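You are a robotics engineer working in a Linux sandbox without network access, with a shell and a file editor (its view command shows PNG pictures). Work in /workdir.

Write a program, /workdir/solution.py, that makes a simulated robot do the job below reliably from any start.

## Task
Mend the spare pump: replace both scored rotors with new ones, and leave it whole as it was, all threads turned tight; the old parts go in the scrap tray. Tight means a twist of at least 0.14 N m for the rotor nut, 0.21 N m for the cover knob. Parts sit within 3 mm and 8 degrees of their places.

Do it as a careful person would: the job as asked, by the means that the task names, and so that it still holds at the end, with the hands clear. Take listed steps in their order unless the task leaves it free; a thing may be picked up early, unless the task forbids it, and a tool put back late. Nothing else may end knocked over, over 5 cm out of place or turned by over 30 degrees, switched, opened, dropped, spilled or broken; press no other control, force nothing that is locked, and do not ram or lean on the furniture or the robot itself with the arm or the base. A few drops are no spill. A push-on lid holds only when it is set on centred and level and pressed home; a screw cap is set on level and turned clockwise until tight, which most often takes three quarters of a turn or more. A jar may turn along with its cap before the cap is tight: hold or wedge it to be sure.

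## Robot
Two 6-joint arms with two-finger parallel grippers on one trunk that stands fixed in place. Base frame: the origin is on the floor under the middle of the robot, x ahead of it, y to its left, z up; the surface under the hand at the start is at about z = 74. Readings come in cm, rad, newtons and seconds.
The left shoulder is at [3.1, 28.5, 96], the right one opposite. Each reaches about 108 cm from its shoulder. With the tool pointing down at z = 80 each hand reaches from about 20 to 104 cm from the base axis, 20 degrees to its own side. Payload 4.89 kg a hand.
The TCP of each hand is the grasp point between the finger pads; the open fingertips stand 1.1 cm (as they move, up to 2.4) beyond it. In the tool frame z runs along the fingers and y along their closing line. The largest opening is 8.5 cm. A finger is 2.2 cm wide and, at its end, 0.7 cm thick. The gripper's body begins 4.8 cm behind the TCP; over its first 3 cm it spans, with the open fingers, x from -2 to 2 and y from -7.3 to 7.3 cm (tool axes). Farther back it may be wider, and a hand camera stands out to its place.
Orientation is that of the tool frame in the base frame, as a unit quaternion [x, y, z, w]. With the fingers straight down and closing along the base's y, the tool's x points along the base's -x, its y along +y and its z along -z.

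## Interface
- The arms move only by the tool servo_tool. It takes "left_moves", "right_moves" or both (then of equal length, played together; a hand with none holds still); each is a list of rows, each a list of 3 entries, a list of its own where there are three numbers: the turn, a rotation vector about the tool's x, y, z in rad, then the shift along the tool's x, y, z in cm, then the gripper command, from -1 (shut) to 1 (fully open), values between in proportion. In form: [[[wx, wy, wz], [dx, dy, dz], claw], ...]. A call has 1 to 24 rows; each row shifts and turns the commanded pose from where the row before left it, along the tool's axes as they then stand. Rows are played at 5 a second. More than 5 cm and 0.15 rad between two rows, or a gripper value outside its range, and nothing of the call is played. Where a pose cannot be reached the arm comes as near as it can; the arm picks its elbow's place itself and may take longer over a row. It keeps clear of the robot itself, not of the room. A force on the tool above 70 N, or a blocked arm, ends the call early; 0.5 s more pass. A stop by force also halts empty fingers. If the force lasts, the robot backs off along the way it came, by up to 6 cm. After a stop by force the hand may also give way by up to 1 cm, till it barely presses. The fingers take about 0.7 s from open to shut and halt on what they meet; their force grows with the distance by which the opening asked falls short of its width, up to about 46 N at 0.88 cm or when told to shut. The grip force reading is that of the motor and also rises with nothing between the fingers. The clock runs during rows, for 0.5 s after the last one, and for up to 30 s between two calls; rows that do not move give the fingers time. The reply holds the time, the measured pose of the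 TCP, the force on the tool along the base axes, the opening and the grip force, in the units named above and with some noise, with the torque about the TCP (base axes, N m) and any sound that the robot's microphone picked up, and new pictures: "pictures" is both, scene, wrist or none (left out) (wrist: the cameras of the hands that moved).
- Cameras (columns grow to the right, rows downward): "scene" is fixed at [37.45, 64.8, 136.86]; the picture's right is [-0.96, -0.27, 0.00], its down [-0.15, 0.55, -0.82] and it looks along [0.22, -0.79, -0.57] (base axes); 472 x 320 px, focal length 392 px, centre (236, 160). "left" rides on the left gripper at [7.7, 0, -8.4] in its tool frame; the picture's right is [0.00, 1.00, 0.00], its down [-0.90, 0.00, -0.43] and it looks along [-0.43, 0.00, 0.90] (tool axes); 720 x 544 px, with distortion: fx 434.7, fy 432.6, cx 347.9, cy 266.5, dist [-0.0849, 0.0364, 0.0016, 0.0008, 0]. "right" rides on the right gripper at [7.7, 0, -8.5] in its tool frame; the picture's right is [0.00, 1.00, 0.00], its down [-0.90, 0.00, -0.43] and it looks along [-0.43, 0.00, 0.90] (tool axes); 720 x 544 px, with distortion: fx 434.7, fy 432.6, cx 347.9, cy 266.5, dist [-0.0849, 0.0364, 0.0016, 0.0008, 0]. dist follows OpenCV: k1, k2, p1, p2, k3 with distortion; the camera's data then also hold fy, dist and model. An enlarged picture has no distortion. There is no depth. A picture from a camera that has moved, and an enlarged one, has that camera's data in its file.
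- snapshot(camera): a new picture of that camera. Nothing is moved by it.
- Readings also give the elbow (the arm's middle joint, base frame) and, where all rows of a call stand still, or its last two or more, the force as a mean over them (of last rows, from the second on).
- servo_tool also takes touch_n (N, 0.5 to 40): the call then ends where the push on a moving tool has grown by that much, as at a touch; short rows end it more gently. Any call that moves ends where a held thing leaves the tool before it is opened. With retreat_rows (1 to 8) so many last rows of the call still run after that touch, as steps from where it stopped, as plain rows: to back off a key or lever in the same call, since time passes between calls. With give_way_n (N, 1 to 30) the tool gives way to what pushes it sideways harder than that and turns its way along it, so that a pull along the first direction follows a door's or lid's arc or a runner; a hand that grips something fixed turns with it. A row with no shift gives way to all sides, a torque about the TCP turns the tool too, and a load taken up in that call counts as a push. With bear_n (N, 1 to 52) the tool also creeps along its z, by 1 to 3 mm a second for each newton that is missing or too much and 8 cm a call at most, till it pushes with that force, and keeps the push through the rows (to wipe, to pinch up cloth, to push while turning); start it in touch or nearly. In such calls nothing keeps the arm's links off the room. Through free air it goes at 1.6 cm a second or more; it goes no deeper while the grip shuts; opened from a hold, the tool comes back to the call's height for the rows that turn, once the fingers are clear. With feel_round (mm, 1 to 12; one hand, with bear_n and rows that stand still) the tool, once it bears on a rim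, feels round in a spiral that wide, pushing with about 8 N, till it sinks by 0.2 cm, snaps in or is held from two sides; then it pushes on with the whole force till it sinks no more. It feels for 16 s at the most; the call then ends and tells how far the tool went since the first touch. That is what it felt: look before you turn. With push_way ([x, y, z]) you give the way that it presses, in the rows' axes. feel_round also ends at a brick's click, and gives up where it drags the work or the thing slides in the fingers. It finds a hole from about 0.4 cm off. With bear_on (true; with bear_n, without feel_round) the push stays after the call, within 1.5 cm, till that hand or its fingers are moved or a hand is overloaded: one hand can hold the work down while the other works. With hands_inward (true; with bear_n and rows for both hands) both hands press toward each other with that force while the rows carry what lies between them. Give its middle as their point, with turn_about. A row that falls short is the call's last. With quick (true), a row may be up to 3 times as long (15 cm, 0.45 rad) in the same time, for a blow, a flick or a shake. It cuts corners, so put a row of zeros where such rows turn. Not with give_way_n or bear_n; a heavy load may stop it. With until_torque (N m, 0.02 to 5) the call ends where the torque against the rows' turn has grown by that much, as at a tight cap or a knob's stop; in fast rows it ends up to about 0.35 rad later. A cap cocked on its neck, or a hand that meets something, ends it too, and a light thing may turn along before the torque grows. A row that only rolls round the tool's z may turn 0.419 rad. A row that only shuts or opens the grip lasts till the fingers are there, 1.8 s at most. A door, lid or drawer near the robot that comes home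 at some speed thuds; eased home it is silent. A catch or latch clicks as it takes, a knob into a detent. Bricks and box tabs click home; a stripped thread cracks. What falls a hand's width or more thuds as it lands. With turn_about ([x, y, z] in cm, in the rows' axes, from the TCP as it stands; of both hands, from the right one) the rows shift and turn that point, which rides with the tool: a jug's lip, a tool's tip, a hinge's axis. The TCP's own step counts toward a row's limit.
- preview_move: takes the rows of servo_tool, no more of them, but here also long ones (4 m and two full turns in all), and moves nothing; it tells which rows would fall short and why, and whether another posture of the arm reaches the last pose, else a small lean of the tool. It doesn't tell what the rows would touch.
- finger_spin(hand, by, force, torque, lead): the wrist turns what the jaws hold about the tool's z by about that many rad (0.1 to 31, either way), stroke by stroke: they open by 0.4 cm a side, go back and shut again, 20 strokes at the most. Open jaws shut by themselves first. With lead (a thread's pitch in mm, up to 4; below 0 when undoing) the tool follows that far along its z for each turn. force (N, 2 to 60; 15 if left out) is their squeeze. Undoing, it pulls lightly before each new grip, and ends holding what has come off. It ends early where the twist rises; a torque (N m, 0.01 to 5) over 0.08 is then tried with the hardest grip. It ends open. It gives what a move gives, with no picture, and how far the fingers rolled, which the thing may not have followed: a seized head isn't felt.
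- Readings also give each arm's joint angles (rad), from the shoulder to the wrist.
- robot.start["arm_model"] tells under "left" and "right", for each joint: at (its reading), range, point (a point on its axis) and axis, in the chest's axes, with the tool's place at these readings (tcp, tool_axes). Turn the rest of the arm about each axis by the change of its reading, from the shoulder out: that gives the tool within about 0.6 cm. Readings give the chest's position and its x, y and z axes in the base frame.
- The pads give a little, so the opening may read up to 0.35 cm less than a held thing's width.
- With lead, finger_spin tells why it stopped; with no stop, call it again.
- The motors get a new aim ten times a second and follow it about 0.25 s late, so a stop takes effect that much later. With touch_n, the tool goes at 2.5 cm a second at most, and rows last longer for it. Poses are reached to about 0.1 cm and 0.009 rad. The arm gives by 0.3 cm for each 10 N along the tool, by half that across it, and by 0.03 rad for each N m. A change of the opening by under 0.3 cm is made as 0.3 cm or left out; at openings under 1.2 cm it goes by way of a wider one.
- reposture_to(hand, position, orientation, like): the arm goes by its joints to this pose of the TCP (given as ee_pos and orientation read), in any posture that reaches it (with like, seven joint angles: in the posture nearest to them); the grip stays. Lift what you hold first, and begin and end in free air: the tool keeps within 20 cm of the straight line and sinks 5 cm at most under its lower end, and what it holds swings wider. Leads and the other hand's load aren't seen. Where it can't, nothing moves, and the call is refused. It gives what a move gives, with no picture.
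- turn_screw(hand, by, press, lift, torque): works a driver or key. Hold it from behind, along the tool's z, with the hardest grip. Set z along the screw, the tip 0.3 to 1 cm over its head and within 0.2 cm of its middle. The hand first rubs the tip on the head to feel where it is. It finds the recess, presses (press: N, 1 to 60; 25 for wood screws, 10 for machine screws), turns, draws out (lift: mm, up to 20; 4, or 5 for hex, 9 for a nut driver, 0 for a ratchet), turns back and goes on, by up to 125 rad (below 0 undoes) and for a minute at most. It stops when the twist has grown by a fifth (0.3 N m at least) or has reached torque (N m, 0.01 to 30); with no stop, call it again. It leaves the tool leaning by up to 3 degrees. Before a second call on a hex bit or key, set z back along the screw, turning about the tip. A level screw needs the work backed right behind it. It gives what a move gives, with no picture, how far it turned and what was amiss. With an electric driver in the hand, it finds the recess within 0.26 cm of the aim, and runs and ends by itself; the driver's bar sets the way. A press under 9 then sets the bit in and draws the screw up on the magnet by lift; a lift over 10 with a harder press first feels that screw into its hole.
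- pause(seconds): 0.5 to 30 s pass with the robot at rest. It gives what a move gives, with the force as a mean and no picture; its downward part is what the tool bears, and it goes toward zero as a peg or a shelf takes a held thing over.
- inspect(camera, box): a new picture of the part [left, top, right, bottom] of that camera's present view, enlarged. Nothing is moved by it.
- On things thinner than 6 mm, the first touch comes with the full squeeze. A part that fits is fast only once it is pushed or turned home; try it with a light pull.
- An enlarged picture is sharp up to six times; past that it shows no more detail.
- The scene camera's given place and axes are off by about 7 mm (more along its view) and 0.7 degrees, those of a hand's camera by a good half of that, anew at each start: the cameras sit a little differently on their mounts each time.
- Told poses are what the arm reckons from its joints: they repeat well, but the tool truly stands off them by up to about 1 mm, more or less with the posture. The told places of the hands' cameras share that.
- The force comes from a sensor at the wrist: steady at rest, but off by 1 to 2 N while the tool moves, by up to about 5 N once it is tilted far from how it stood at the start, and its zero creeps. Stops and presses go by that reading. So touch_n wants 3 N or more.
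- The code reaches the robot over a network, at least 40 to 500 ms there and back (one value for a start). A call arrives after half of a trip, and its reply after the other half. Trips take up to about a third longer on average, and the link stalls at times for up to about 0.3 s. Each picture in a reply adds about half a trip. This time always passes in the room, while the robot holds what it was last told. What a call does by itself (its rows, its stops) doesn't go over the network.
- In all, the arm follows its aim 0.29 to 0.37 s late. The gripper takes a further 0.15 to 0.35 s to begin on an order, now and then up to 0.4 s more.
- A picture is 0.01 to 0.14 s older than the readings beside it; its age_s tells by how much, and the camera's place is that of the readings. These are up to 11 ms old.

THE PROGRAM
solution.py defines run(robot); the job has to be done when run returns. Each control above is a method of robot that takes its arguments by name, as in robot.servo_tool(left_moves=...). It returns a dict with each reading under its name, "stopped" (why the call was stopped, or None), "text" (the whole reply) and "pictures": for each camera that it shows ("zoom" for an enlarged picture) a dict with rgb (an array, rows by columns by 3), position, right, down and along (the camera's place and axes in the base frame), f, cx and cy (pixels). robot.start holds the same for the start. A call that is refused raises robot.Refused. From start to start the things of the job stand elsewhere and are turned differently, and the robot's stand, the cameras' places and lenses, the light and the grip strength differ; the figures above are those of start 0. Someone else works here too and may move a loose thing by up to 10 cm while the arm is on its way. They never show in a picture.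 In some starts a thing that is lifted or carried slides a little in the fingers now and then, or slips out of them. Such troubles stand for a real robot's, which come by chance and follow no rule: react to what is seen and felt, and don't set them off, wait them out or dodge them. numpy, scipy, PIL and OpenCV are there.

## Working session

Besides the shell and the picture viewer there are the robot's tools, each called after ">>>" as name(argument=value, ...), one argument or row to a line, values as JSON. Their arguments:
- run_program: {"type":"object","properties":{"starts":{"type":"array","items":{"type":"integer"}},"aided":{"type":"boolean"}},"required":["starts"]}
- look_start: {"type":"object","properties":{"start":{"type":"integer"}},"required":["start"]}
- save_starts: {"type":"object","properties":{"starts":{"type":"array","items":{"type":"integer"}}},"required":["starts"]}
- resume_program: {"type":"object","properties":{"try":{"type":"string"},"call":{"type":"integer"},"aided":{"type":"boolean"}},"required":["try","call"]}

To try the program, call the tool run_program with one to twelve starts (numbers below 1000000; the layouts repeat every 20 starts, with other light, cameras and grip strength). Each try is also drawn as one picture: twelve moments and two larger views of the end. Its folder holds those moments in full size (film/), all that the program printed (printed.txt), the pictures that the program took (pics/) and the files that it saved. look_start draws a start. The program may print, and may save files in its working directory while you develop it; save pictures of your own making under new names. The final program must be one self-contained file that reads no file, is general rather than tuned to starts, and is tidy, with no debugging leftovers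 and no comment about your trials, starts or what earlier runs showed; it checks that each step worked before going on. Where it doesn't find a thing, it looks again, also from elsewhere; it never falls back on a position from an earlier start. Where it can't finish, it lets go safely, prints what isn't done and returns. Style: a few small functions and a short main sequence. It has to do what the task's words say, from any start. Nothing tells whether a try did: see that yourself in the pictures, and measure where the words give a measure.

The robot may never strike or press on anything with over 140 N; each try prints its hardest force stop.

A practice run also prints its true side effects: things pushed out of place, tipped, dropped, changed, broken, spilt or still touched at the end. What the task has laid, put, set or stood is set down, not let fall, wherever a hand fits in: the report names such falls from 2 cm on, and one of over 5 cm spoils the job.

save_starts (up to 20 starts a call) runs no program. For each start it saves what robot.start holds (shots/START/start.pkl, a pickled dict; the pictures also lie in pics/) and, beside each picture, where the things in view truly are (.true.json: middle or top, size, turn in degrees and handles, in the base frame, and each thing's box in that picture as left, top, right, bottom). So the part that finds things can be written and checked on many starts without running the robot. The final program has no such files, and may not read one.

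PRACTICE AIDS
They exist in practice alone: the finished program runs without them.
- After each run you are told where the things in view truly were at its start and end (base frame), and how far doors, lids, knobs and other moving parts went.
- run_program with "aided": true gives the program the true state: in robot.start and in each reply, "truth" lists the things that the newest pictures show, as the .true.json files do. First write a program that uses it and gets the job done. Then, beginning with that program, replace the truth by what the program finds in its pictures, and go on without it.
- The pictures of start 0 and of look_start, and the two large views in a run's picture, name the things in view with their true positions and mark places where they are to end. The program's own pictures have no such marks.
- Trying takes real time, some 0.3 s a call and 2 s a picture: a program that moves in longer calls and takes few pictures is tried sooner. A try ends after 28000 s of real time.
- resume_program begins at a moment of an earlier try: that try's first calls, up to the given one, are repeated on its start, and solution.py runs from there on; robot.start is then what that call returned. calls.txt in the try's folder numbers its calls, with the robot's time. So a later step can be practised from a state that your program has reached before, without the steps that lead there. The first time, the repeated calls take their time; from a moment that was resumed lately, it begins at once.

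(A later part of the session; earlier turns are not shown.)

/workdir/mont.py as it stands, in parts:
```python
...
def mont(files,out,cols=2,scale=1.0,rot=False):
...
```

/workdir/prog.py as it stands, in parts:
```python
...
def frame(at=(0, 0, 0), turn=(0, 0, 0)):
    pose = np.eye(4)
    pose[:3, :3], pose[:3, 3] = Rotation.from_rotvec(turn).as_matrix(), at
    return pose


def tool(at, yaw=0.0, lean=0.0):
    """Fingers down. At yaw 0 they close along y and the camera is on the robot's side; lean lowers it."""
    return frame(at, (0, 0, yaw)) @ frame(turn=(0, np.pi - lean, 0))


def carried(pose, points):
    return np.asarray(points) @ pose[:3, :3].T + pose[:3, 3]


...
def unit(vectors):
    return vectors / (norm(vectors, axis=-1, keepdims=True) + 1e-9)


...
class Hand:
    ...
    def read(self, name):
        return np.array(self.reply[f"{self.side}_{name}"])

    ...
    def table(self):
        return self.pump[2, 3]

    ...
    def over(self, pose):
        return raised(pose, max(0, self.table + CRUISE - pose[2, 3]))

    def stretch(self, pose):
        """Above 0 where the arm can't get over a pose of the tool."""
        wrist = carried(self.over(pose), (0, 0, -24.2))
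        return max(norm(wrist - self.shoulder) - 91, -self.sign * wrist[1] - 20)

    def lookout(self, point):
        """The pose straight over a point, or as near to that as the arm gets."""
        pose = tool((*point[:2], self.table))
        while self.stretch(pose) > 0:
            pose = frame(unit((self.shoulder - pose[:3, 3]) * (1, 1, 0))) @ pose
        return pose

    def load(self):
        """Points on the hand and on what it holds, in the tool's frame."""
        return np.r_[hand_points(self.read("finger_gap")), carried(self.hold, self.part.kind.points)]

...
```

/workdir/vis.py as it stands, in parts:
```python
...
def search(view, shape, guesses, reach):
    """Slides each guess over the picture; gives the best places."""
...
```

```bash
cd /workdir && cat dev.py; cat solution.py; cat t45.py; cat lg.sh; ls runs | tail -30
```

```text
"""Practice wrapper: logs everything prog.py does into log.txt; prints only a short digest."""
import sys, inspect, pickle, traceback, builtins, time, os, resource
import numpy as np, cv2
import prog as P
np.set_printoptions(precision=2,suppress=True,linewidth=220,legacy='1.25')
LOG=open('log.txt','w'); DIG=[]; S=dict(n=0,t=0,truth=[],bench=None,hook=None,tag='',truths={})
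POSES={}
NAME={'cover':'pump cover'}
def log(*a): builtins.print(*a,file=LOG,flush=True)
def dig(*a):
    s=f"[{S['n']} {S['t']:.0f}s] "+' '.join(map(str,a)); DIG.append(s); log('##',s)
    if sum('to be seen' in x for x in DIG)>=2 and 'Mishap' in s: raise SystemExit
P.print=dig
def chain():
    f=inspect.currentframe(); c=[]
    while f:
        if f.f_code.co_filename.endswith('prog.py') and f.f_code.co_name not in('run','persist','play','<listcomp>','<genexpr>'): c.append(f.f_code.co_name)
        f=f.f_back
    return '>'.join(c[::-1][-3:])
def ps(p): return f"{p[:3,3]} y{np.degrees(P.yaw_of(p)):.1f} t{np.degrees(P.tilt_of(p)):.1f}"
def true_of(kind,pose):
    T=[t for t in S['truth'] if t['name']==NAME.get(kind.name,kind.name) and 'centre' in t]
    if not T: return ''
    mid=P.carried(pose,kind.middle)
    t=min(T,key=lambda t:np.linalg.norm(t['centre']-mid))
    return f"| d{mid-t['centre']} dy{np.degrees(P.wrap(P.yaw_of(pose)+np.pi/2*(kind.shape is P.LOBES)-np.radians(t['yaw']),np.pi)) if not kind.pitch else 0:.0f} T{t['tilt']}"
class Robot:
    def __init__(s,r):
        s.r=r; s.start=dict(r.start); s.Refused=r.Refused
        if len(s.start.get('pictures') or {})<3:
            z=pickle.load(open('/workdir/shots/0/start.pkl','rb')); s.start['pictures']=z['pictures']; s.start.setdefault('arm_model',z['arm_model'])
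    def __getattr__(s,name):
        def call(**kw):
            if S['hook']: kw=S['hook'](name,kw) or kw
            dropped=False
            if name=='servo_tool' and S.get('fuse') is not None:
                key=[k for k in kw if k.endswith('moves')][0]; rows=kw[key]
                if S['fuse']<len(rows):
                    claw=min(1,(S['gap']+0.7)/4.25-1); kw={key:[[a,b,c if i<S['fuse'] else claw] for i,(a,b,c) in enumerate(rows)]}; dropped=True; S['fuse']=None
                else: S['fuse']-=len(rows)
            if dropped:
                s.r.servo_tool(**kw); S['n']+=1; kw={key:[[[0,0,0],[0,0,0],claw]]*2+[[[0,0,0],[0,0,0],-1]]*5}; log('DROP')
            r=getattr(s.r,name)(**kw); S['n']+=1; S['t']=r.get('time_s',S['t'])
            if r.get('truth'):
                S['truth']=r['truth']
                if name=='snapshot': S['truths'][S['n']]=r['truth']
            if name=='servo_tool':
                side='left' if 'left_moves' in kw else 'right'
                p=P.frame(r[side+'_ee_pos'],P.Rotation.from_quat(r[side+'_orientation']).as_rotvec())
                h=[h for h in S['bench'].hands if h.side==side][0]
                o={k:v for k,v in kw.items() if not k.endswith('moves') and k!='pictures'}
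                extra=[l[:150] for l in r['text'].split('\n') if not l.startswith(('time_s','left_','right_','chest','left joints','right joints','stopped'))]
                log(f"{S['n']:3d} {S['t']:6.1f} {side[0]} {chain()} x{len(kw[side+'_moves'])} {p[:3,3]} y{np.degrees(P.yaw_of(p)):.1f} t{180-np.degrees(P.tilt_of(p)):.1f} e{p[:3,3]-h.aim[:3,3]} F{np.array(r[side+'_force'])} Tz{r[side+'_ft_torque'][2]} g{r[side+'_finger_gap']} w{r[side+'_joint angles'][6]:.2f}",o or '',(r['stopped'] or '')[15:110],extra or '')
            else:
                if name=='snapshot':
                    h=[h for h in S['bench'].hands if h.side==kw['camera']][0]; POSES[S['n']]=(h.pose,h.mount)
                log(f"{S['n']:3d} {S['t']:6.1f} {name} {kw if name!='preview_move' else ''} {chain()}")
            return r
        return call
def wrap_fn(owner,name,after):
    f=getattr(owner,name)
    def g(*a,**k):
        r=f(*a,**k); after(r,*a,**k); return r
    g.__name__=name; setattr(owner,name,g)
def fitlog(r,vs,kind,*a,**k):
    if 'calibrate' in chain() or r[0]<0.3 and 'recognise' in chain(): return
    log(f"      fit{len(vs)} {kind.name} {r[0]:.2f} c{np.mean([v.shares(kind,r[1]) for v in vs],0)} {ps(r[1])} {true_of(kind,r[1])}")
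wrap_fn(P,'fit',fitlog)
wrap_fn(P.Bench,'__init__',lambda r,b,*a: S.update(bench=b))
ls0=P.least_squares
def ls(f,x,**k):
    r=ls0(f,x,**k); m=f(r.x)[:-6]; S['cal']=f'rms {np.sqrt((m*m).mean()):.2f} worst {np.abs(m).max():.2f} x {r.x[:3]} {r.x[3:6]*1000}'; return r
P.least_squares=ls
def cal(r,h,*a):
    log('      calres',S['cal'])
    log('      mount',h.side,h.mount[:3,3].round(3).tolist(),P.rotvec(h.mount).round(5).tolist(),'pump',ps(h.pump))
wrap_fn(P,'calibrate',cal)
def state(b):
    return dict(hands=[{k:v for k,v in h.__dict__.items() if k not in('robot','reply','part')}|dict(part=b.parts.index(h.part) if h.part else None) for h in b.hands],
        parts=[{k:v for k,v in p.__dict__.items() if k!='kind'} for p in b.parts],other={k:np.float16(v) for k,v in b.__dict__.items() if k=='clutter'})
def restore(b,st):
    for h,d in zip(b.hands,st['hands']): h.__dict__.update(d); h.part=b.parts[d['part']] if d['part'] is not None else None
    for p,d in zip(b.parts,st['parts']): p.__dict__.update(d)
    b.__dict__.update({k:np.float32(v) for k,v in st['other'].items()})
carry0=P.carry
def carry(b,h,goal):
    rng=S.get('rng')
    if rng is not None and rng.random()<S['p'].get(h.part.kind.name,0) and S.get('dropped',{}).get(S['tag'],0)<2:
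        S['fuse']=int(rng.integers(2,36)); S['gap']=float(h.read('finger_gap'))
    try: carry0(b,h,goal)
    except P.Mishap: S.setdefault('dropped',{}); S['dropped'][S['tag']]=S['dropped'].get(S['tag'],0)+1; raise
    finally: S['fuse']=None
P.carry=carry
def drops(robot,seed=0,**p):
    S['rng']=np.random.default_rng([seed,int(abs(robot.start['left_ee_pos'][0]*robot.start['right_ee_pos'][1])*1000)]); S['p']={k.replace('_',' '):v for k,v in p.items()}
STATES={}; FINDS=[]
find0=P.Bench.find
def find(b,h,p):
    if not p.seated: FINDS.append((S['n'],b.parts.index(p),b.hands.index(h),pickle.loads(pickle.dumps(state(b)|dict(other={})))))
    find0(b,h,p)
    if not p.seated: log('      found',p.kind.name,ps(p.pose),true_of(p.kind,p.pose))
P.Bench.find=find
persist0=P.persist
def save(): pickle.dump(POSES,open('poses.pkl','wb')); pickle.dump(STATES,open('states.pkl','wb')); pickle.dump((FINDS,S['truths']),open('finds.pkl','wb'))
def persist(b,step,p=None):
    name=step.__name__+(f' {b.parts.index(p)}' if p else '')
    if S.get('skip'):
        if name!=S['skip']: return True
        S['skip']=None; restore(b,S['state'])
    if S.get('stop')==name: raise SystemExit
    log('=====',name,p.kind.name if p else '','after call',S['n']); STATES[name]=(S['n'],pickle.loads(pickle.dumps(state(b)))); S['tag']=name; save()
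    return persist0(b,step,p)
P.persist=persist
def resume(run,name):
    n,S['state']=pickle.load(open(f'/workdir/runs/{run}/states.pkl','rb'))[name]; S['skip']=name; S['n']=n
def run(robot,body=None):
    t=time.process_time()
    try: (body or P.run)(Robot(robot)); dig('END')
    except BaseException as e: log(traceback.format_exc()); dig('EXC in',S['tag'],repr(e)[:200])
    save()
    builtins.print(' '.join(d.replace('Mishap: the ','').replace(' slipped out of the fingers.','~')[:170] for d in DIG[-20:]),' '.join(S.get('br',[])),f'cpu {time.process_time()-t:.0f} mem {resource.getrusage(0).ru_maxrss>>10}')

def manual(robot,run,name,poses):
    """Builds the state of an unlogged run: poses maps part index -> (x,y) on the table; all others are seated."""
    import off; here=os.getcwd(); os.chdir('/workdir')
    hs=off.hands(run); b=P.Bench(robot); fs=off.files(run)
    for h in b.hands:
        n=[f[0] for f in fs if f[1]==h.side][0]; st=off.sh.pic(run,0,h.side)
        h.mount=NOMINAL@hs[h.side].mount; h.pump=hs[h.side].pump
    views=[hs[s].view(n) for n,s in fs[:6]]
    for i,p in enumerate(b.parts):
        if i in poses: p.pose=P.frame((*poses[i][:2],74),(0,0,np.radians(poses[i][2]) if len(poses[i])>2 else 0))
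        elif p.seat is not None: p.pose,p.seated=h.pump@p.seat,True
    known=cv2.dilate(np.uint8(b.relief(h).heights>h.table+0.2),np.ones((41,41)))
    bare=np.any([v.shows('table',P.Relief(74).points) for v in views],0)
    b.clutter=0.3*cv2.distanceTransform(1-cv2.morphologyEx(bare|known,cv2.MORPH_OPEN,np.ones((9,9))),cv2.DIST_L2,5)
    S['state']=state(b); S['skip']=name; os.chdir(here)
NOMINAL=P.frame((7.7,0,-8.45),(-0.349,-0.349,1.542))

def breakaway():
    """Measures the twist that undoes each thread, as found and as left."""
    def measure(hand,part,tag):
        zero=S.get('zero',0); T=[]
        for _ in range(14):
            hand.play([hand.aim@P.frame(turn=(0,0,-0.025))]*2); T.append(-float(hand.read('ft_torque')[2]))
        log('BREAK',tag,part.kind.name,T); S.setdefault('br',[]).append(f'{tag[0]}{part.kind.name[-3:]}{max(T):.2f}')
    t0=P.tighten
    def tighten(hand,part):
        t0(hand,part); P.wind_back(hand,part,0); hand.jaws(0); measure(hand,part,'left')
        t0(hand,part)
    P.tighten=tighten
    g0=P.grip
    def grip(hand,part,pose,width):
        first=part.seated and part.kind.pitch
        if first: g0(hand,part,P.wound(hand,part,0),width); measure(hand,part,'found'); P.wind_back(hand,part,-1); hand.jaws(0)
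        else: g0(hand,part,pose,width)
    P.grip=grip
import sys; sys.path.insert(0,'/workdir')
import dev, numpy as np
P=dev.P
def body(robot):
    b=P.Bench(robot); P.get_bearings(b,None); out=open('exp.txt','w')
    for part in b.knobs:
        h=b.use(b.nearest(part.pose)); b.find(h,part)
        def yaw():
            r=robot.snapshot(camera=h.side)
            T=[t for t in r['truth'] if t['name']=='cover knob' and np.hypot(*(np.array(t['centre'][:2])-part.pose[:2,3]))<1]
            return T[0]['yaw'] if T else None
        def tz(n=3):
            v=[]
            for _ in range(n): h.play([h.aim]); v.append(float(h.read('ft_torque')[2]))
            return v
        def say(*a): print(*a,file=out,flush=True)
        pose=P.wound(h,part,0); h.opening=4.4; h.fly(pose); h.lower(pose,8)
        say('==',h.side,'open',yaw(),tz()); h.jaws(0); say('shut',yaw(),tz())
        h.play([h.aim@P.frame(turn=(0,0,-0.1*i)) for i in range(1,5)]); say(' back',yaw())
        if h.side=='left':
            for tq in 0.05,0.14,0.21,0.21,0.26,0.32,0.45:
                h.reply=r=robot.finger_spin(hand=h.side,by=1.5,torque=tq,lead=1.25); h.aim=h.pose
                say(' spin',tq,yaw(),r['stopped'],[l for l in r['text'].split('\n') if not l.startswith(('time_s','left_','right_','chest','stopped'))])
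            h.opening=3.9
        else:
            h.play([h.aim@P.frame(turn=(0,0,0.1*i)) for i in range(1,5)]); say(' seat',yaw())
            for step,n in (0.03,8),(0.03,8),(0.06,8),(0.12,4),(0.24,3),(0.4,2):
                h.play([h.aim@P.frame(turn=(0,0,step*i)) for i in range(1,n+1)]); say(' run',step,n,float(h.read('ft_torque')[2]),yaw())
            h.jaws(3.9); P.wind_back(h,part,1); say('zero',tz()); h.jaws(0)
            for step,n in [(0.15,1)]*8+[(0.4,1)]*8:
                h.play([h.aim@P.frame(turn=(0,0,step*i)) for i in range(1,n+1)]); say(' one',step,float(h.read('ft_torque')[2]),yaw())
        h.let_go()
def run(robot): dev.run(robot,body)
import glob,re,numpy as np
for f in sorted(glob.glob('runs/017_*/log.txt'))[:10]:
    out=[];seq=[];kind=''
    for l in open(f):
        if l.startswith('====='):
            if seq: out.append(kind+' '+' '.join(seq)); 
            seq=[]; kind=l.split()[4] if len(l.split())>4 else ''
        m=re.search(r'tighten(\S*) x\d+ .* Tz(\S+)',l)
        if m: seq.append(('|' if 'go' in m[1] else 'j' if 'jaws' in m[1] else '')+m[2].replace('0.','.'))
    print(f[5:-8],' ; '.join(out))
#!/bin/bash
# lg.sh run from to  : compact log between calls
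awk -v a=$2 -v b=$3 '{n=$1+0; if ($1 ~ /^[0-9]+$/) cur=n; if (cur>=a && cur<=b) print}' runs/$1/log.txt | sed 's/take_off>//; s/put_on>//; s/pull>//; s/fetch>//; s/(left hand): //; s/(right hand): //; s/the force on the tool changed by as much as.*/TOUCH/; s/  */ /g' | cut -c1-${4:-200}
021_start1
021_start10
021_start12
021_start14
021_start15
021_start16
021_start18
021_start19
021_start3
021_start8
021_start9
022_start19
023_start19
024_start19
025_start0
025_start1
025_start10
025_start11
025_start12
025_start13
025_start16
025_start2
025_start4
025_start5
025_start6
025_start7
026_start0
026_start13
027_start0
027_start7
```

```bash
cd /workdir && grep -n -i "forearm\|blocked\|wrist.*outside" runs/0*/log.txt | cut -c1-260 | head -40; grep -n "Mishap" runs/025_start10/log.txt | cut -c1-200
```

```text
runs/025_start10/log.txt:638:469 1004.9 r park>set_down>carry x12 [ 62.32 -36.06  79.14] y-84.5 t37.4 e[-0.08  0.25  0.14] F[ 1.2  0.2 -0.8] Tz0.11 g2.21 w0.99  12 (right hand): the arm was blocked (forearm on something outside); the commanded pose is now  ['t
runs/025_start10/log.txt:639:## [469 1005s] Mishap: the right arm was stopped: stopped in row 12 (right hand): the arm was blocked (forearm on something outside); the commanded pose is now the measured one.
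runs/025_start10/log.txt:640:470 1006.0 r set_down>carry>go x2 [ 62.3  -36.09  78.01] y-84.5 t37.4 e[-0.02 -0.03  0.01] F[ 1.1  1.  -0.4] Tz0.11 g2.21 w0.99   ['the right forearm leant on something, up to 25 N', 'stops so far: 1']
runs/025_start10/log.txt:641:471 1007.1 r park>set_down>carry x2 [ 61.87 -31.28  77.94] y-84.6 t40.0 e[ 0.03 -0.07 -0.06] F[ 1.3  0.  -0.6] Tz0.12 g2.21 w1.05   ['the right forearm leant on something, up to 9 N', 'stops so far: 1']
runs/025_start10/log.txt:684:509 1063.9 r park>set_down>carry x2 [ 61.88 -31.57  78.08] y-84.3 t47.5 e[-0.48  4.1   0.08] F[ 1.5  0.3 -0.5] Tz0.18 g2.18 w0.94  2 (right hand): the arm was blocked (forearm on something outside); the commanded pose is now t ['th
runs/025_start10/log.txt:685:## [509 1064s] Mishap: the right arm was stopped: stopped in row 2 (right hand): the arm was blocked (forearm on something outside); the commanded pose is now the measured one.
136:## [76 160s] Mishap: the cover knob slipped out of the fingers.
180:## [115 273s] Mishap: the cover knob slipped out of the fingers.
318:## [229 546s] Mishap: the scored rotor slipped out of the fingers.
379:## [270 614s] Mishap: the scored rotor slipped out of the fingers.
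475:## [335 750s] Mishap: the new rotor slipped out of the fingers.
575:## [417 919s] Mishap: the rotor nut slipped out of the fingers.
605:## [441 959s] Mishap: the rotor nut's thread didn't catch.
639:## [469 1005s] Mishap: the right arm was stopped: stopped in row 12 (right hand): the arm was blocked (forearm on something outside); the commanded pose is now the measured one.
685:## [509 1064s] Mishap: the right arm was stopped: stopped in row 2 (right hand): the arm was blocked (forearm on something outside); the commanded pose is now the measured one.
762:## [577 1213s] Mishap: the cover slipped out of the fingers.
832:## [610 1297s] Mishap: the cover slipped out of the fingers.
940:## [697 1454s] Mishap: the cover knob slipped out of the fingers.
1019:## [758 1572s] Mishap: the cover knob slipped out of the fingers.
1122:## [841 1764s] Mishap: the cover knob slipped out of the fingers.
1149:## [863 1798s] Mishap: the cover knob slipped out of the fingers.
```

```bash
cd /workdir && python3 -c "
import pickle,numpy as np
z=pickle.load(open('shots/0/start.pkl','rb'))
np.set_printoptions(precision=2,suppress=True)
for k,v in z['arm_model']['right'].items(): print(k,v)
print(z['text'][:1500])
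"; cat at.py
```

```text
at [-0.02059, -0.08011, 0.0, 1.69297, 1.61286, 1.57045, -0.02129]
range [[-2.96706, 2.96706], [-1.65806, 1.95477], [0.0, 0.0], [0.03491, 2.86234], [-1.15192, 4.76475], [-2.96706, 2.96706], [-3.05433, 3.05433]]
point [[6.0, -42.0, 0.0], [6.28, -28.2, 0.0], [6.28, -28.2, 0.0], [2.62, -41.23, 42.36], [41.77, -42.04, 40.71], [42.03, -29.34, 40.71], [52.03, -29.54, 30.71]]
axis [[0.0, 0.0, 1.0], [0.0206, 0.9998, 0.0], [0.0, 0.0, 0.0], [0.0206, 0.9998, 0.0], [-0.0206, -0.9998, 0.0], [-0.9998, 0.0206, 0.0], [0.0, 0.0003, -1.0]]
slides [False, False, False, False, False, False, False]
tcp [52.03, -29.54, 16.51]
tool_axes [[-1.0, -0.0006, 0.0], [-0.0006, 1.0, 0.0003], [0.0, 0.0003, -1.0]]
time_s: 0.0
left_ee_pos: [53.09, 18.04, 113.26]
left_orientation: [0.0, 1.0, 0.0, 0.0]
left_force: [0.2, -0.1, 0.0]
left_ft_torque: [0.02, 0.03, -0.01]
left_finger_gap: 8.51
left_grip_force: 0.1
left_joint angles: [0.215, 0.045, 0.0, 1.552, 1.597, 1.571, 0.215]
left_elbow: [7.71, 40.9, 138.5]
right_ee_pos: [52.03, -29.54, 112.52]
right_orientation: [0.0, 1.0, 0.0, 0.0]
right_force: [-0.1, 0.1, 0.1]
right_ft_torque: [-0.01, -0.01, 0.01]
right_finger_gap: 8.51
right_grip_force: 0.1
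right_joint angles: [-0.021, -0.08, 0.0, 1.693, 1.613, 1.571, -0.021]
right_elbow: [2.6, -41.18, 138.38]
chest position: [-0.0, -0.0, 96.01]
chest axes: [[1.0, -0.0002, 0.0], [0.0002, 1.0, 0.0], [0.0, 0.0, 1.0]]
"""at.py out run:call ... : montage of the pictures taken at or after these calls"""
import sys,sh,mont,cv2
ims=[]
for a in sys.argv[2:]:
    run,n=a.split(':'); run=run if '_' in run else sys.argv[1]+'_start'+run; M=sh.pics(run); n=min(k for k in M if k>=int(n)); i,side=M[n]
    m=cv2.imread(f'runs/{run}/pics/{i:03d}_{side}.png')[::-1,::-1].copy(); m=cv2.resize(m,None,fx=0.55,fy=0.55,interpolation=cv2.INTER_AREA)
    cv2.putText(m,f'{run[4:]} {n}',(4,14),0,0.5,(0,255,255),1,cv2.LINE_AA); ims.append(m)
mont.mont(ims,'v/a.png',3)
```

View /workdir/runs/025_start10/pics/000_scene.png

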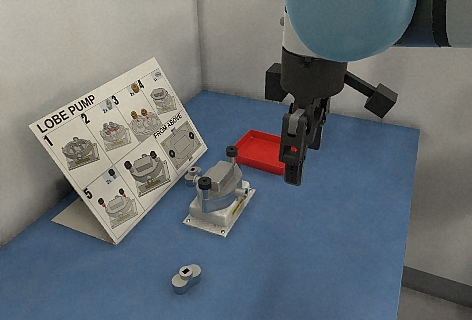

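```bash
cd /workdir && ls shots | head -30; cat mont.py; python3 -c "
import cv2,mont,glob
ims=[]
for s in range(20):
    f=glob.glob(f'shots/{s}/pics/*scene.png')
    if f:
        m=cv2.imread(f[0]); m=cv2.resize(m,None,fx=0.8,fy=0.8,interpolation=cv2.INTER_AREA); cv2.putText(m,str(s),(4,14),0,0.5,(0,255,255),1); ims.append(m)
mont.mont(ims,'v/scenes.png',4)
"
```

```text
0
1
10
11
12
13
14
15
16
17
18
19
2
3
4
5
6
7
8
9
import sys,cv2,numpy as np,os
def mont(files,out,cols=2,scale=1.0,rot=False):
    ims=[]
    for f in files:
        m=cv2.imread(f) if isinstance(f,str) else f
        if rot: m=m[::-1,::-1].copy()
        if scale!=1: m=cv2.resize(m,None,fx=scale,fy=scale,interpolation=cv2.INTER_AREA if scale<1 else cv2.INTER_CUBIC)
        if isinstance(f,str): cv2.putText(m,os.path.basename(f)[:-4],(4,16),0,0.55,(0,255,255),1,cv2.LINE_AA)
        ims.append(m)
    H=max(m.shape[0] for m in ims);W=max(m.shape[1] for m in ims)
    rows=(len(ims)+cols-1)//cols
    o=np.zeros((rows*H,cols*W,3),np.uint8)
    for i,m in enumerate(ims): o[i//cols*H:i//cols*H+m.shape[0],i%cols*W:i%cols*W+m.shape[1]]=m
    cv2.imwrite(out,o)
if __name__=='__main__':
    mont(sys.argv[5:],sys.argv[1],int(sys.argv[2]),float(sys.argv[3]),sys.argv[4]=='r')
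```

View /workdir/v/scenes.png

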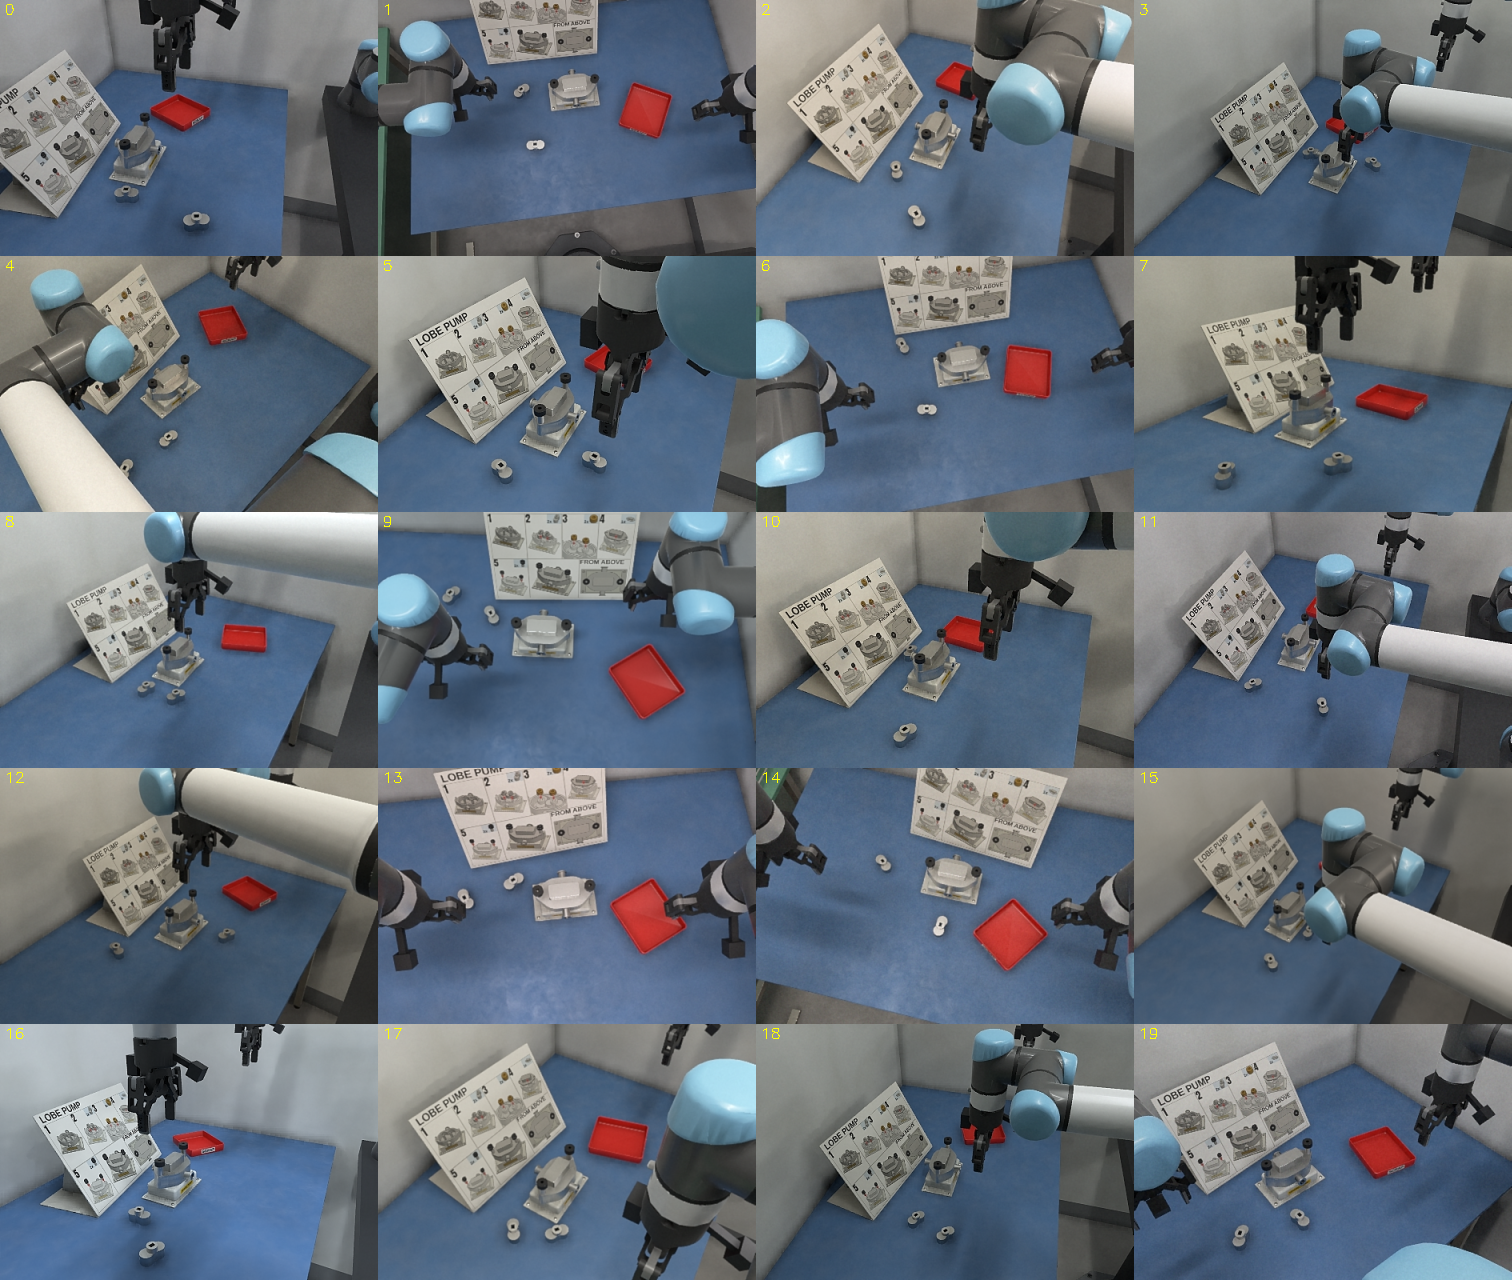

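```bash
cd /workdir && python3 -c "
import json,glob
for s in range(20):
    T={}
    for f in glob.glob(f'shots/{s}/pics/*.true.json'):
        d=json.load(open(f)); d=d if isinstance(d,list) else d.get('things',d)
        for t in d:
            if t['name'] in('scrap tray','pump cover','new rotor'): T[(t['name'],tuple(round(x) for x in (t.get('centre') or t.get('top'))[:2]))]=1
    print(s,sorted(T))
"; grep -h " r .*x[0-9]* \[" runs/0[12]*/log.txt | python3 -c "
import sys,re,numpy as np
Y=[]
for l in sys.stdin:
    m=re.search(r'\[ *(\S+) +(\S+) +(\S+) *\] y(\S+) t(\S+)',l)
    if m: Y.append((float(m[2]),l[:120]))
Y.sort(); print(*[y[1] for y in Y[:12]],sep='\n')
"
```

```text
0 [('new rotor', (49, 18)), ('new rotor', (69, 14)), ('pump cover', (72, 0)), ('scrap tray', (67, -28))]
1 [('new rotor', (59, 11)), ('new rotor', (80, 14)), ('pump cover', (76, -4)), ('scrap tray', (66, -29))]
2 [('new rotor', (66, 27)), ('new rotor', (78, 16)), ('pump cover', (72, 0)), ('scrap tray', (73, -32))]
3 [('new rotor', (65, -8)), ('new rotor', (88, -3)), ('pump cover', (76, 0)), ('scrap tray', (81, -27))]
4 [('new rotor', (49, 13)), ('new rotor', (50, 28)), ('pump cover', (62, 0)), ('scrap tray', (71, -35))]
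5 [('new rotor', (67, 8)), ('new rotor', (85, 19)), ('pump cover', (82, 0)), ('scrap tray', (75, -32))]
6 [('new rotor', (68, 14)), ('new rotor', (93, 19)), ('pump cover', (82, 0)), ('scrap tray', (76, -21))]
7 [('new rotor', (66, 13)), ('new rotor', (84, 28)), ('pump cover', (82, 0)), ('scrap tray', (70, -25))]
8 [('new rotor', (63, 10)), ('new rotor', (74, 12)), ('pump cover', (72, -4)), ('scrap tray', (58, -33))]
9 [('new rotor', (78, 17)), ('new rotor', (85, 30)), ('pump cover', (72, 0)), ('scrap tray', (60, -30))]
10 [('new rotor', (77, 18)), ('new rotor', (93, -11)), ('pump cover', (82, -4)), ('scrap tray', (80, -30))]
11 [('new rotor', (60, 17)), ('new rotor', (85, 17)), ('pump cover', (76, -4)), ('scrap tray', (73, -31))]
12 [('new rotor', (56, -9)), ('new rotor', (82, 17)), ('pump cover', (72, -4)), ('scrap tray', (61, -37))]
13 [('new rotor', (74, 24)), ('new rotor', (78, 10)), ('pump cover', (72, -4)), ('scrap tray', (64, -28))]
14 [('new rotor', (66, 1)), ('new rotor', (83, 23)), ('pump cover', (82, 0)), ('scrap tray', (69, -20))]
15 [('new rotor', (72, 2)), ('new rotor', (76, 20)), ('pump cover', (82, 0)), ('scrap tray', (79, -36))]
16 [('new rotor', (56, 28)), ('new rotor', (66, 18)), ('pump cover', (66, 0)), ('scrap tray', (74, -33))]
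17 [('new rotor', (74, 12)), ('new rotor', (84, 18)), ('pump cover', (82, 0)), ('scrap tray', (75, -27))]
18 [('new rotor', (74, 26)), ('new rotor', (84, 23)), ('pump cover', (82, 0)), ('scrap tray', (72, -30))]
19 [('new rotor', (68, 6)), ('new rotor', (73, 22)), ('pump cover', (82, 0)), ('scrap tray', (73, -29))]
266  679.6 r scrap>set_down>carry x12 [ 64.96 -38.61  84.  ] y-30.1 t0.3 e[-0.05 -0.03  0.  ] F[ 0.1 -0.3 -2.9] Tz-0.03 
270  685.4 r scrap>set_down>lower x14 [ 65.   -38.58  79.45] y-30.0 t0.2 e[-0.01  0.    1.5 ] F[ 0.  0. -1.] Tz0.01 g2.4
271  686.8 r set_down>let_go>jaws x1 [ 65.   -38.58  79.46] y-30.0 t0.2 e[0.   0.   0.01] F[0.3 0.1 1.1] Tz0.0 g4.03 w0.
275  693.3 r look>fly>go x3 [ 64.95 -38.57  93.55] y-0.1 t0.2 e[-0.03  0.    0.  ] F[-0.7  0.1  0.6] Tz-0.05 g8.51 w-0.1
267  681.1 r set_down>carry>go x4 [ 64.95 -38.56  81.01] y-30.0 t0.2 e[-0.06  0.02  0.01] F[-0.1 -0.5 -1.9] Tz-0.01 g2.4
268  682.0 r scrap>set_down>carry x1 [ 64.95 -38.56  81.03] y-30.0 t0.2 e[-0.05  0.03  0.03] F[ 0.  -0.6 -2. ] Tz-0.02 g
269  683.1 r set_down>carry>go x2 [ 64.95 -38.56  81.03] y-30.0 t0.2 e[-0.05  0.03  0.03] F[ 0.3 -0.3 -2. ] Tz-0.01 g2.4
272  688.9 r set_down>let_go>go x7 [ 64.97 -38.56  93.5 ] y-30.0 t0.0 e[-0.03  0.02 -0.05] F[ 0.2 -0.5  0.5] Tz-0.04 g4.
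446 1030.9 r look>fly>go x3 [ 64.94 -38.56  93.53] y0.0 t0.3 e[-0.01 -0.06 -0.02] F[-1.1 -0.2  0.9] Tz-0.02 g8.51 w-0.17
835 1858.6 r look>fly>go x3 [ 64.93 -38.53  93.55] y-0.1 t0.3 e[ 0.01 -0.02  0.  ] F[-0.1 -0.8  0.1] Tz-0.02 g8.51 w-0.1
257  661.0 r look>fly>go x10 [ 60.76 -37.58  93.58] y0.1 t0.2 e[ 0.02 -0.07  0.03] F[0.1 0.3 0.5] Tz-0.01 g8.51 w-0.17  
277  695.1 r look>fly>go x3 [ 61.51 -37.49  93.57] y-0.1 t0.1 e[ 0.01 -0.02  0.02] F[0.2 0.  0.9] Tz-0.03 g8.51 w-0.16  
```

```bash
cd /workdir && cp prog.py prog_v5.py && python3 - <<'E'
s=open('prog.py').read()
old=s[s.index('    def stretch(self, pose):'):s.index('    def load(self):')]
new='''    def stretch(self, pose):
        """Above 0 where the arm can't get over a pose of the tool, or its forearm would stand out over the table."""
        wrist = carried(self.over(pose), (0, 0, -24.2))
        return max(norm(wrist - self.shoulder) - 91, -self.sign * wrist[1] - 20, abs(wrist[1] - self.pump[1, 3]) - 42)

    def lookout(self, point):
        """The pose straight over a point, or as near to that as the arm gets."""
        pose = tool((*point[:2], self.table))
        while self.stretch(pose) > 0:
            pose = frame(unit((0.7 * self.shoulder - pose[:3, 3]) * (1, 1, 0))) @ pose
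        return pose

'''
s=s.replace(old,new)
open('prog.py','w').write(s)
E
cat > solution.py <<'E'
import sys; sys.path.insert(0,'/workdir')
import dev
run=dev.run
E
awk 'length>120{print FILENAME": "FNR": "length}' prog.py
```

```text
(no output)
```

>>> run_program(
  starts=[20,21,22,23,24,25,26,27,28,29,30,31],
  aided=true,
)

```text
start 20: the program ran to its end; ended at 1318 s after 536 calls; force stops 0; side effects: none; picture: runs/028_start20/film.png
truly, at the start (base frame, cm): new rotor middle [49.4, 18.1, 75.8], turned -159.0 degrees; new rotor middle [68.9, 14.5, 75.8], turned -166.0 degrees; pump cover middle [71.5, 0.5, 83.3], turned -90.0 degrees; cover knob middle [71.5, 7.3, 84.5], turned -90.0 degrees; cover knob middle [71.5, -6.3, 84.5], turned -90.0 degrees; scrap tray top [67.4, -28.2, 74.4], turned -117.0 degrees; scrap tray middle [67.4, -28.2, 75.5], turned -117.0 degrees; pump leaflet middle [93.8, 5.0, 87.3], turned -85.0 degrees
truly, at the end (base frame, cm): pump cover middle [71.5, 0.5, 83.3], turned -90.0 degrees; cover knob middle [71.5, 7.3, 84.5], turned -165.0 degrees; cover knob middle [71.5, -6.3, 84.5], turned -163.0 degrees; scored rotor middle [71.0, -30.0, 76.2], turned -90.0 degrees; scored rotor middle [64.2, -26.4, 76.2], turned -105.0 degrees; scrap tray top [67.4, -28.2, 74.4], turned -117.0 degrees; scrap tray middle [67.4, -28.2, 75.5], turned -117.0 degrees
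[251 616s] scored rotor~ [295 709s] new rotor~ [536 1318s] END  cpu 55 mem 294

start 21: the program ran to its end; ended at 1442 s after 555 calls; force stops 0; side effects: none; picture: runs/028_start21/film.png
truly, at the start (base frame, cm): new rotor middle [58.8, 11.4, 75.8], turned 86.0 degrees; new rotor middle [79.7, 14.3, 75.8], turned -58.0 degrees; pump cover middle [76.5, -4.5, 83.3], turned -90.0 degrees; cover knob middle [76.5, 2.3, 84.5], turned -90.0 degrees; cover knob middle [76.5, -11.3, 84.5], turned -90.0 degrees; scrap tray top [66.5, -29.1, 74.4], turned -118.0 degrees; scrap tray middle [66.5, -29.1, 75.5], turned -118.0 degrees
truly, at the end (base frame, cm): pump cover middle [76.5, -4.5, 83.3], turned -90.0 degrees; cover knob middle [76.5, 2.3, 84.5], turned -170.0 degrees; cover knob middle [76.5, -11.3, 84.5], turned -161.0 degrees; scored rotor middle [70.0, -31.0, 76.2], turned -90.0 degrees; scored rotor middle [63.4, -27.5, 76.2], turned -105.0 degrees; scrap tray top [66.5, -29.1, 74.4], turned -118.0 degrees; scrap tray middle [66.5, -29.1, 75.5], turned -118.0 degrees
[290 738s] new rotor isn't between the fingers. [555 1442s] END  cpu 52 mem 293

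start 22: the program ran to its end; ended at 1320 s after 504 calls; force stops 0; side effects: none; picture: runs/028_start22/film.png
truly, at the start (base frame, cm): new rotor middle [66.2, 26.8, 75.8], turned -39.0 degrees; new rotor middle [78.0, 15.6, 75.8], turned 125.0 degrees; pump cover middle [71.5, 0.5, 83.3], turned -90.0 degrees; cover knob middle [71.5, 7.3, 84.5], turned -90.0 degrees; cover knob middle [71.5, -6.3, 84.5], turned -90.0 degrees; scrap tray top [73.4, -32.2, 74.4], turned -100.0 degrees; scrap tray middle [73.4, -32.2, 75.5], turned -100.0 degrees
truly, at the end (base frame, cm): pump cover middle [71.4, 0.5, 83.3], turned -90.0 degrees; cover knob middle [71.5, 7.3, 84.5], turned -167.0 degrees; cover knob middle [71.5, -6.3, 84.5], turned -155.0 degrees; scored rotor middle [77.3, -32.9, 76.2], turned -75.0 degrees; scored rotor middle [69.8, -31.6, 76.2], turned -105.0 degrees; scrap tray top [73.4, -32.2, 74.4], turned -100.0 degrees; scrap tray middle [73.4, -32.2, 75.5], turned -100.0 degrees
[504 1320s] END  cpu 34 mem 293

start 23: the program ran to its end; ended at 1352 s after 555 calls; force stops 0; side effects: none; picture: runs/028_start23/film.png
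truly, at the start (base frame, cm): new rotor middle [87.6, -3.3, 75.8], turned 34.0 degrees; new rotor middle [65.1, -8.3, 75.8], turned -18.0 degrees; pump cover middle [76.5, 0.5, 83.3], turned -90.0 degrees; cover knob middle [76.5, 7.3, 84.5], turned -90.0 degrees; cover knob middle [76.5, -6.3, 84.5], turned -90.0 degrees; scrap tray top [80.7, -26.6, 74.4], turned -105.0 degrees; scrap tray middle [80.7, -26.6, 75.5], turned -105.0 degrees
truly, at the end (base frame, cm): pump cover middle [76.5, 0.4, 83.3], turned -90.0 degrees; cover knob middle [76.5, 7.3, 84.5], turned 12.0 degrees; cover knob middle [76.5, -6.3, 84.5], turned -157.0 degrees; scored rotor middle [84.5, -27.6, 76.2], turned -75.0 degrees; scored rotor middle [77.3, -25.7, 76.2], turned -105.0 degrees; scrap tray top [80.7, -26.6, 74.4], turned -105.0 degrees; scrap tray middle [80.7, -26.6, 75.5], turned -105.0 degrees
[124 310s] cover~ [463 1093s] cover knob~ [555 1352s] END  cpu 39 mem 293

start 24: the program ran to its end; ended at 1310 s after 551 calls; force stops 0; side effects: none; picture: runs/028_start24/film.png
truly, at the start (base frame, cm): new rotor middle [50.0, 28.5, 75.8], turned 119.0 degrees; new rotor middle [48.7, 13.2, 75.8], turned 89.0 degrees; pump cover middle [61.5, 0.5, 83.3], turned -90.0 degrees; cover knob middle [61.5, 7.3, 84.5], turned -90.0 degrees; cover knob middle [61.5, -6.3, 84.5], turned -90.0 degrees; scrap tray top [70.6, -35.3, 74.4], turned -120.0 degrees; scrap tray middle [70.6, -35.3, 75.5], turned -120.0 degrees; pump leaflet middle [83.4, 2.6, 87.3], turned -77.0 degrees
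truly, at the end (base frame, cm): pump cover middle [61.5, 0.4, 83.3], turned -90.0 degrees; cover knob middle [61.5, 7.3, 84.5], turned -131.0 degrees; cover knob middle [61.5, -6.3, 84.5], turned -153.0 degrees; scored rotor middle [74.1, -37.4, 76.2], turned -90.0 degrees; scored rotor middle [67.5, -33.6, 76.2], turned -120.0 degrees; scrap tray top [70.6, -35.4, 74.4], turned -120.0 degrees; scrap tray middle [70.6, -35.4, 75.5], turned -120.0 degrees
[311 705s] rotor nut~ [319 719s] rotor nut isn't between the fingers. [457 1054s] cover knob~ [551 1310s] END  cpu 40 mem 293

start 25: the program ran to its end; ended at 1381 s after 508 calls; force stops 0; side effects: none; picture: runs/028_start25/film.png
truly, at the start (base frame, cm): new rotor middle [85.4, 19.4, 75.8], turned -22.0 degrees; new rotor middle [67.1, 7.6, 75.8], turned 172.0 degrees; pump cover middle [81.5, 0.5, 83.3], turned -90.0 degrees; cover knob middle [81.5, 7.3, 84.5], turned -90.0 degrees; cover knob middle [81.5, -6.3, 84.5], turned -90.0 degrees; scrap tray top [75.4, -32.5, 74.4], turned -106.0 degrees; scrap tray middle [75.4, -32.5, 75.5], turned -106.0 degrees
truly, at the end (base frame, cm): pump cover middle [81.5, 0.4, 83.3], turned -90.0 degrees; cover knob middle [81.5, 7.3, 84.5], turned -159.0 degrees; cover knob middle [81.5, -6.3, 84.5], turned -159.0 degrees; scored rotor middle [79.3, -33.7, 76.2], turned -75.0 degrees; scored rotor middle [72.0, -31.5, 76.2], turned -105.0 degrees; scrap tray top [75.4, -32.5, 74.4], turned -106.0 degrees; scrap tray middle [75.4, -32.5, 75.5], turned -106.0 degrees
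[508 1381s] END  cpu 34 mem 288

start 26: the program ran to its end; ended at 1329 s after 553 calls; force stops 0; side effects: none; picture: runs/028_start26/film.png
truly, at the start (base frame, cm): new rotor middle [68.5, 14.5, 75.8], turned -101.0 degrees; new rotor middle [92.8, 19.3, 75.8], turned -159.0 degrees; pump cover middle [81.5, 0.5, 83.3], turned -90.0 degrees; cover knob middle [81.5, 7.3, 84.5], turned -90.0 degrees; cover knob middle [81.5, -6.3, 84.5], turned -90.0 degrees; scrap tray top [75.9, -21.2, 74.4], turned -109.0 degrees; scrap tray middle [75.9, -21.2, 75.5], turned -109.0 degrees
truly, at the end (base frame, cm): pump cover middle [81.5, 0.5, 83.3], turned -90.0 degrees; cover knob middle [81.5, 7.3, 84.5], turned -156.0 degrees; cover knob middle [81.5, -6.3, 84.5], turned -163.0 degrees; scored rotor middle [72.5, -20.2, 76.2], turned -75.0 degrees; scored rotor middle [79.7, -22.6, 76.2], turned -105.0 degrees; scrap tray top [75.9, -21.2, 74.4], turned -109.0 degrees; scrap tray middle [75.9, -21.2, 75.5], turned -109.0 degrees
[126 314s] cover~ [355 799s] rotor nut~ [553 1329s] END  cpu 41 mem 282

start 27: the program ran to its end; ended at 1333 s after 520 calls; force stops 0; side effects: none; picture: runs/028_start27/film.png
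truly, at the start (base frame, cm): new rotor middle [83.7, 28.3, 75.8], turned 121.0 degrees; new rotor middle [66.3, 13.0, 75.8], turned 52.0 degrees; pump cover middle [81.5, 0.5, 83.3], turned -90.0 degrees; cover knob middle [81.5, 7.3, 84.5], turned -90.0 degrees; cover knob middle [81.5, -6.3, 84.5], turned -90.0 degrees; scrap tray top [69.7, -24.7, 74.4], turned -95.0 degrees; scrap tray middle [69.7, -24.7, 75.5], turned -95.0 degrees
truly, at the end (base frame, cm): pump cover middle [81.5, 0.5, 83.3], turned -89.0 degrees; cover knob middle [81.5, 7.3, 84.5], turned -160.0 degrees; cover knob middle [81.5, -6.3, 84.5], turned -155.0 degrees; scored rotor middle [73.5, -24.9, 76.2], turned -78.0 degrees; scored rotor middle [65.9, -24.4, 76.2], turned -102.0 degrees; scrap tray top [69.7, -24.7, 74.4], turned -95.0 degrees; scrap tray middle [69.7, -24.7, 75.5], turned -95.0 degrees
[520 1333s] END  cpu 38 mem 285

start 28: the program ran to its end; ended at 1296 s after 538 calls; force stops 0; side effects: none; picture: runs/028_start28/film.png
truly, at the start (base frame, cm): new rotor middle [63.4, 10.1, 75.8], turned -119.0 degrees; new rotor middle [73.8, 11.6, 75.8], turned -108.0 degrees; pump cover middle [71.5, -4.5, 83.3], turned -90.0 degrees; cover knob middle [71.5, 2.3, 84.5], turned -90.0 degrees; cover knob middle [71.5, -11.3, 84.5], turned -90.0 degrees; scrap tray top [58.5, -32.8, 74.4], turned -69.0 degrees; scrap tray middle [58.5, -32.8, 75.5], turned -69.0 degrees; pump leaflet middle [95.6, -7.3, 87.3], turned -92.0 degrees
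truly, at the end (base frame, cm): pump cover middle [71.5, -4.5, 83.3], turned -90.0 degrees; cover knob middle [71.5, 2.3, 84.5], turned -161.0 degrees; cover knob middle [71.5, -11.3, 84.5], turned -163.0 degrees; scored rotor middle [55.1, -34.4, 76.2], turned -45.0 degrees; scored rotor middle [62.2, -31.6, 76.2], turned -90.0 degrees; scrap tray top [58.5, -32.8, 74.4], turned -69.0 degrees; scrap tray middle [58.5, -32.8, 75.5], turned -69.0 degrees
[312 723s] rotor nut isn't between the fingers. [538 1295s] END  cpu 43 mem 294

start 29: the program ran to its end; ended at 1226 s after 507 calls; force stops 0; side effects: none; picture: runs/028_start29/film.png
truly, at the start (base frame, cm): new rotor middle [78.3, 16.7, 75.8], turned -149.0 degrees; new rotor middle [84.6, 30.1, 75.8], turned 143.0 degrees; pump cover middle [71.5, 0.5, 83.3], turned -90.0 degrees; cover knob middle [71.5, 7.3, 84.5], turned -90.0 degrees; cover knob middle [71.5, -6.3, 84.5], turned -90.0 degrees; scrap tray top [59.6, -29.6, 74.4], turned -56.0 degrees; scrap tray middle [59.6, -29.6, 75.5], turned -56.0 degrees
truly, at the end (base frame, cm): pump cover middle [71.5, 0.5, 83.3], turned -90.0 degrees; cover knob middle [71.5, 7.3, 84.5], turned -166.0 degrees; cover knob middle [71.5, -6.3, 84.5], turned -162.0 degrees; scored rotor middle [56.6, -31.9, 76.2], turned -30.0 degrees; scored rotor middle [62.9, -27.7, 76.2], turned -75.0 degrees; scrap tray top [59.6, -29.6, 74.4], turned -56.0 degrees; scrap tray middle [59.6, -29.6, 75.5], turned -56.0 degrees
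[507 1226s] END  cpu 36 mem 293

start 30: the program ran to its end; ended at 1337 s after 551 calls; force stops 0; side effects: none; picture: runs/028_start30/film.png
truly, at the start (base frame, cm): new rotor middle [92.9, -11.1, 75.8], turned -85.0 degrees; new rotor middle [77.4, 18.3, 75.8], turned -111.0 degrees; pump cover middle [81.5, -4.5, 83.3], turned -90.0 degrees; cover knob middle [81.5, 2.3, 84.5], turned -90.0 degrees; cover knob middle [81.5, -11.3, 84.5], turned -90.0 degrees; scrap tray top [79.8, -29.9, 74.4], turned -93.0 degrees; scrap tray middle [79.8, -29.9, 75.5], turned -93.0 degrees
truly, at the end (base frame, cm): pump cover middle [81.6, -4.5, 83.3], turned -90.0 degrees; cover knob middle [81.5, 2.3, 84.5], turned -159.0 degrees; cover knob middle [81.5, -11.3, 84.5], turned -162.0 degrees; scored rotor middle [83.7, -30.1, 76.2], turned -60.0 degrees; scored rotor middle [76.2, -29.6, 76.2], turned -105.0 degrees; scrap tray top [79.8, -29.9, 74.4], turned -93.0 degrees; scrap tray middle [79.8, -29.9, 75.5], turned -93.0 degrees
[378 886s] rotor nut isn't between the fingers. [551 1337s] END  cpu 42 mem 284

start 31: the program ran to its end; ended at 1323 s after 499 calls; force stops 0; side effects: none; picture: runs/028_start31/film.png
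truly, at the start (base frame, cm): new rotor middle [59.5, 17.3, 75.8], turned -58.0 degrees; new rotor middle [85.4, 16.9, 75.8], turned 46.0 degrees; pump cover middle [76.5, -4.5, 83.3], turned -90.0 degrees; cover knob middle [76.5, 2.3, 84.5], turned -90.0 degrees; cover knob middle [76.5, -11.3, 84.5], turned -90.0 degrees; scrap tray top [72.9, -31.2, 74.4], turned -96.0 degrees; scrap tray middle [72.9, -31.2, 75.5], turned -96.0 degrees
truly, at the end (base frame, cm): pump cover middle [76.5, -4.5, 83.3], turned -90.0 degrees; cover knob middle [76.5, 2.3, 84.5], turned -164.0 degrees; cover knob middle [76.5, -11.3, 84.5], turned -161.0 degrees; scored rotor middle [76.7, -31.6, 76.2], turned -75.0 degrees; scored rotor middle [69.2, -30.8, 76.2], turned -105.0 degrees; scrap tray top [72.9, -31.2, 74.4], turned -96.0 degrees; scrap tray middle [72.9, -31.2, 75.5], turned -96.0 degrees
[499 1323s] END  cpu 33 mem 293
```

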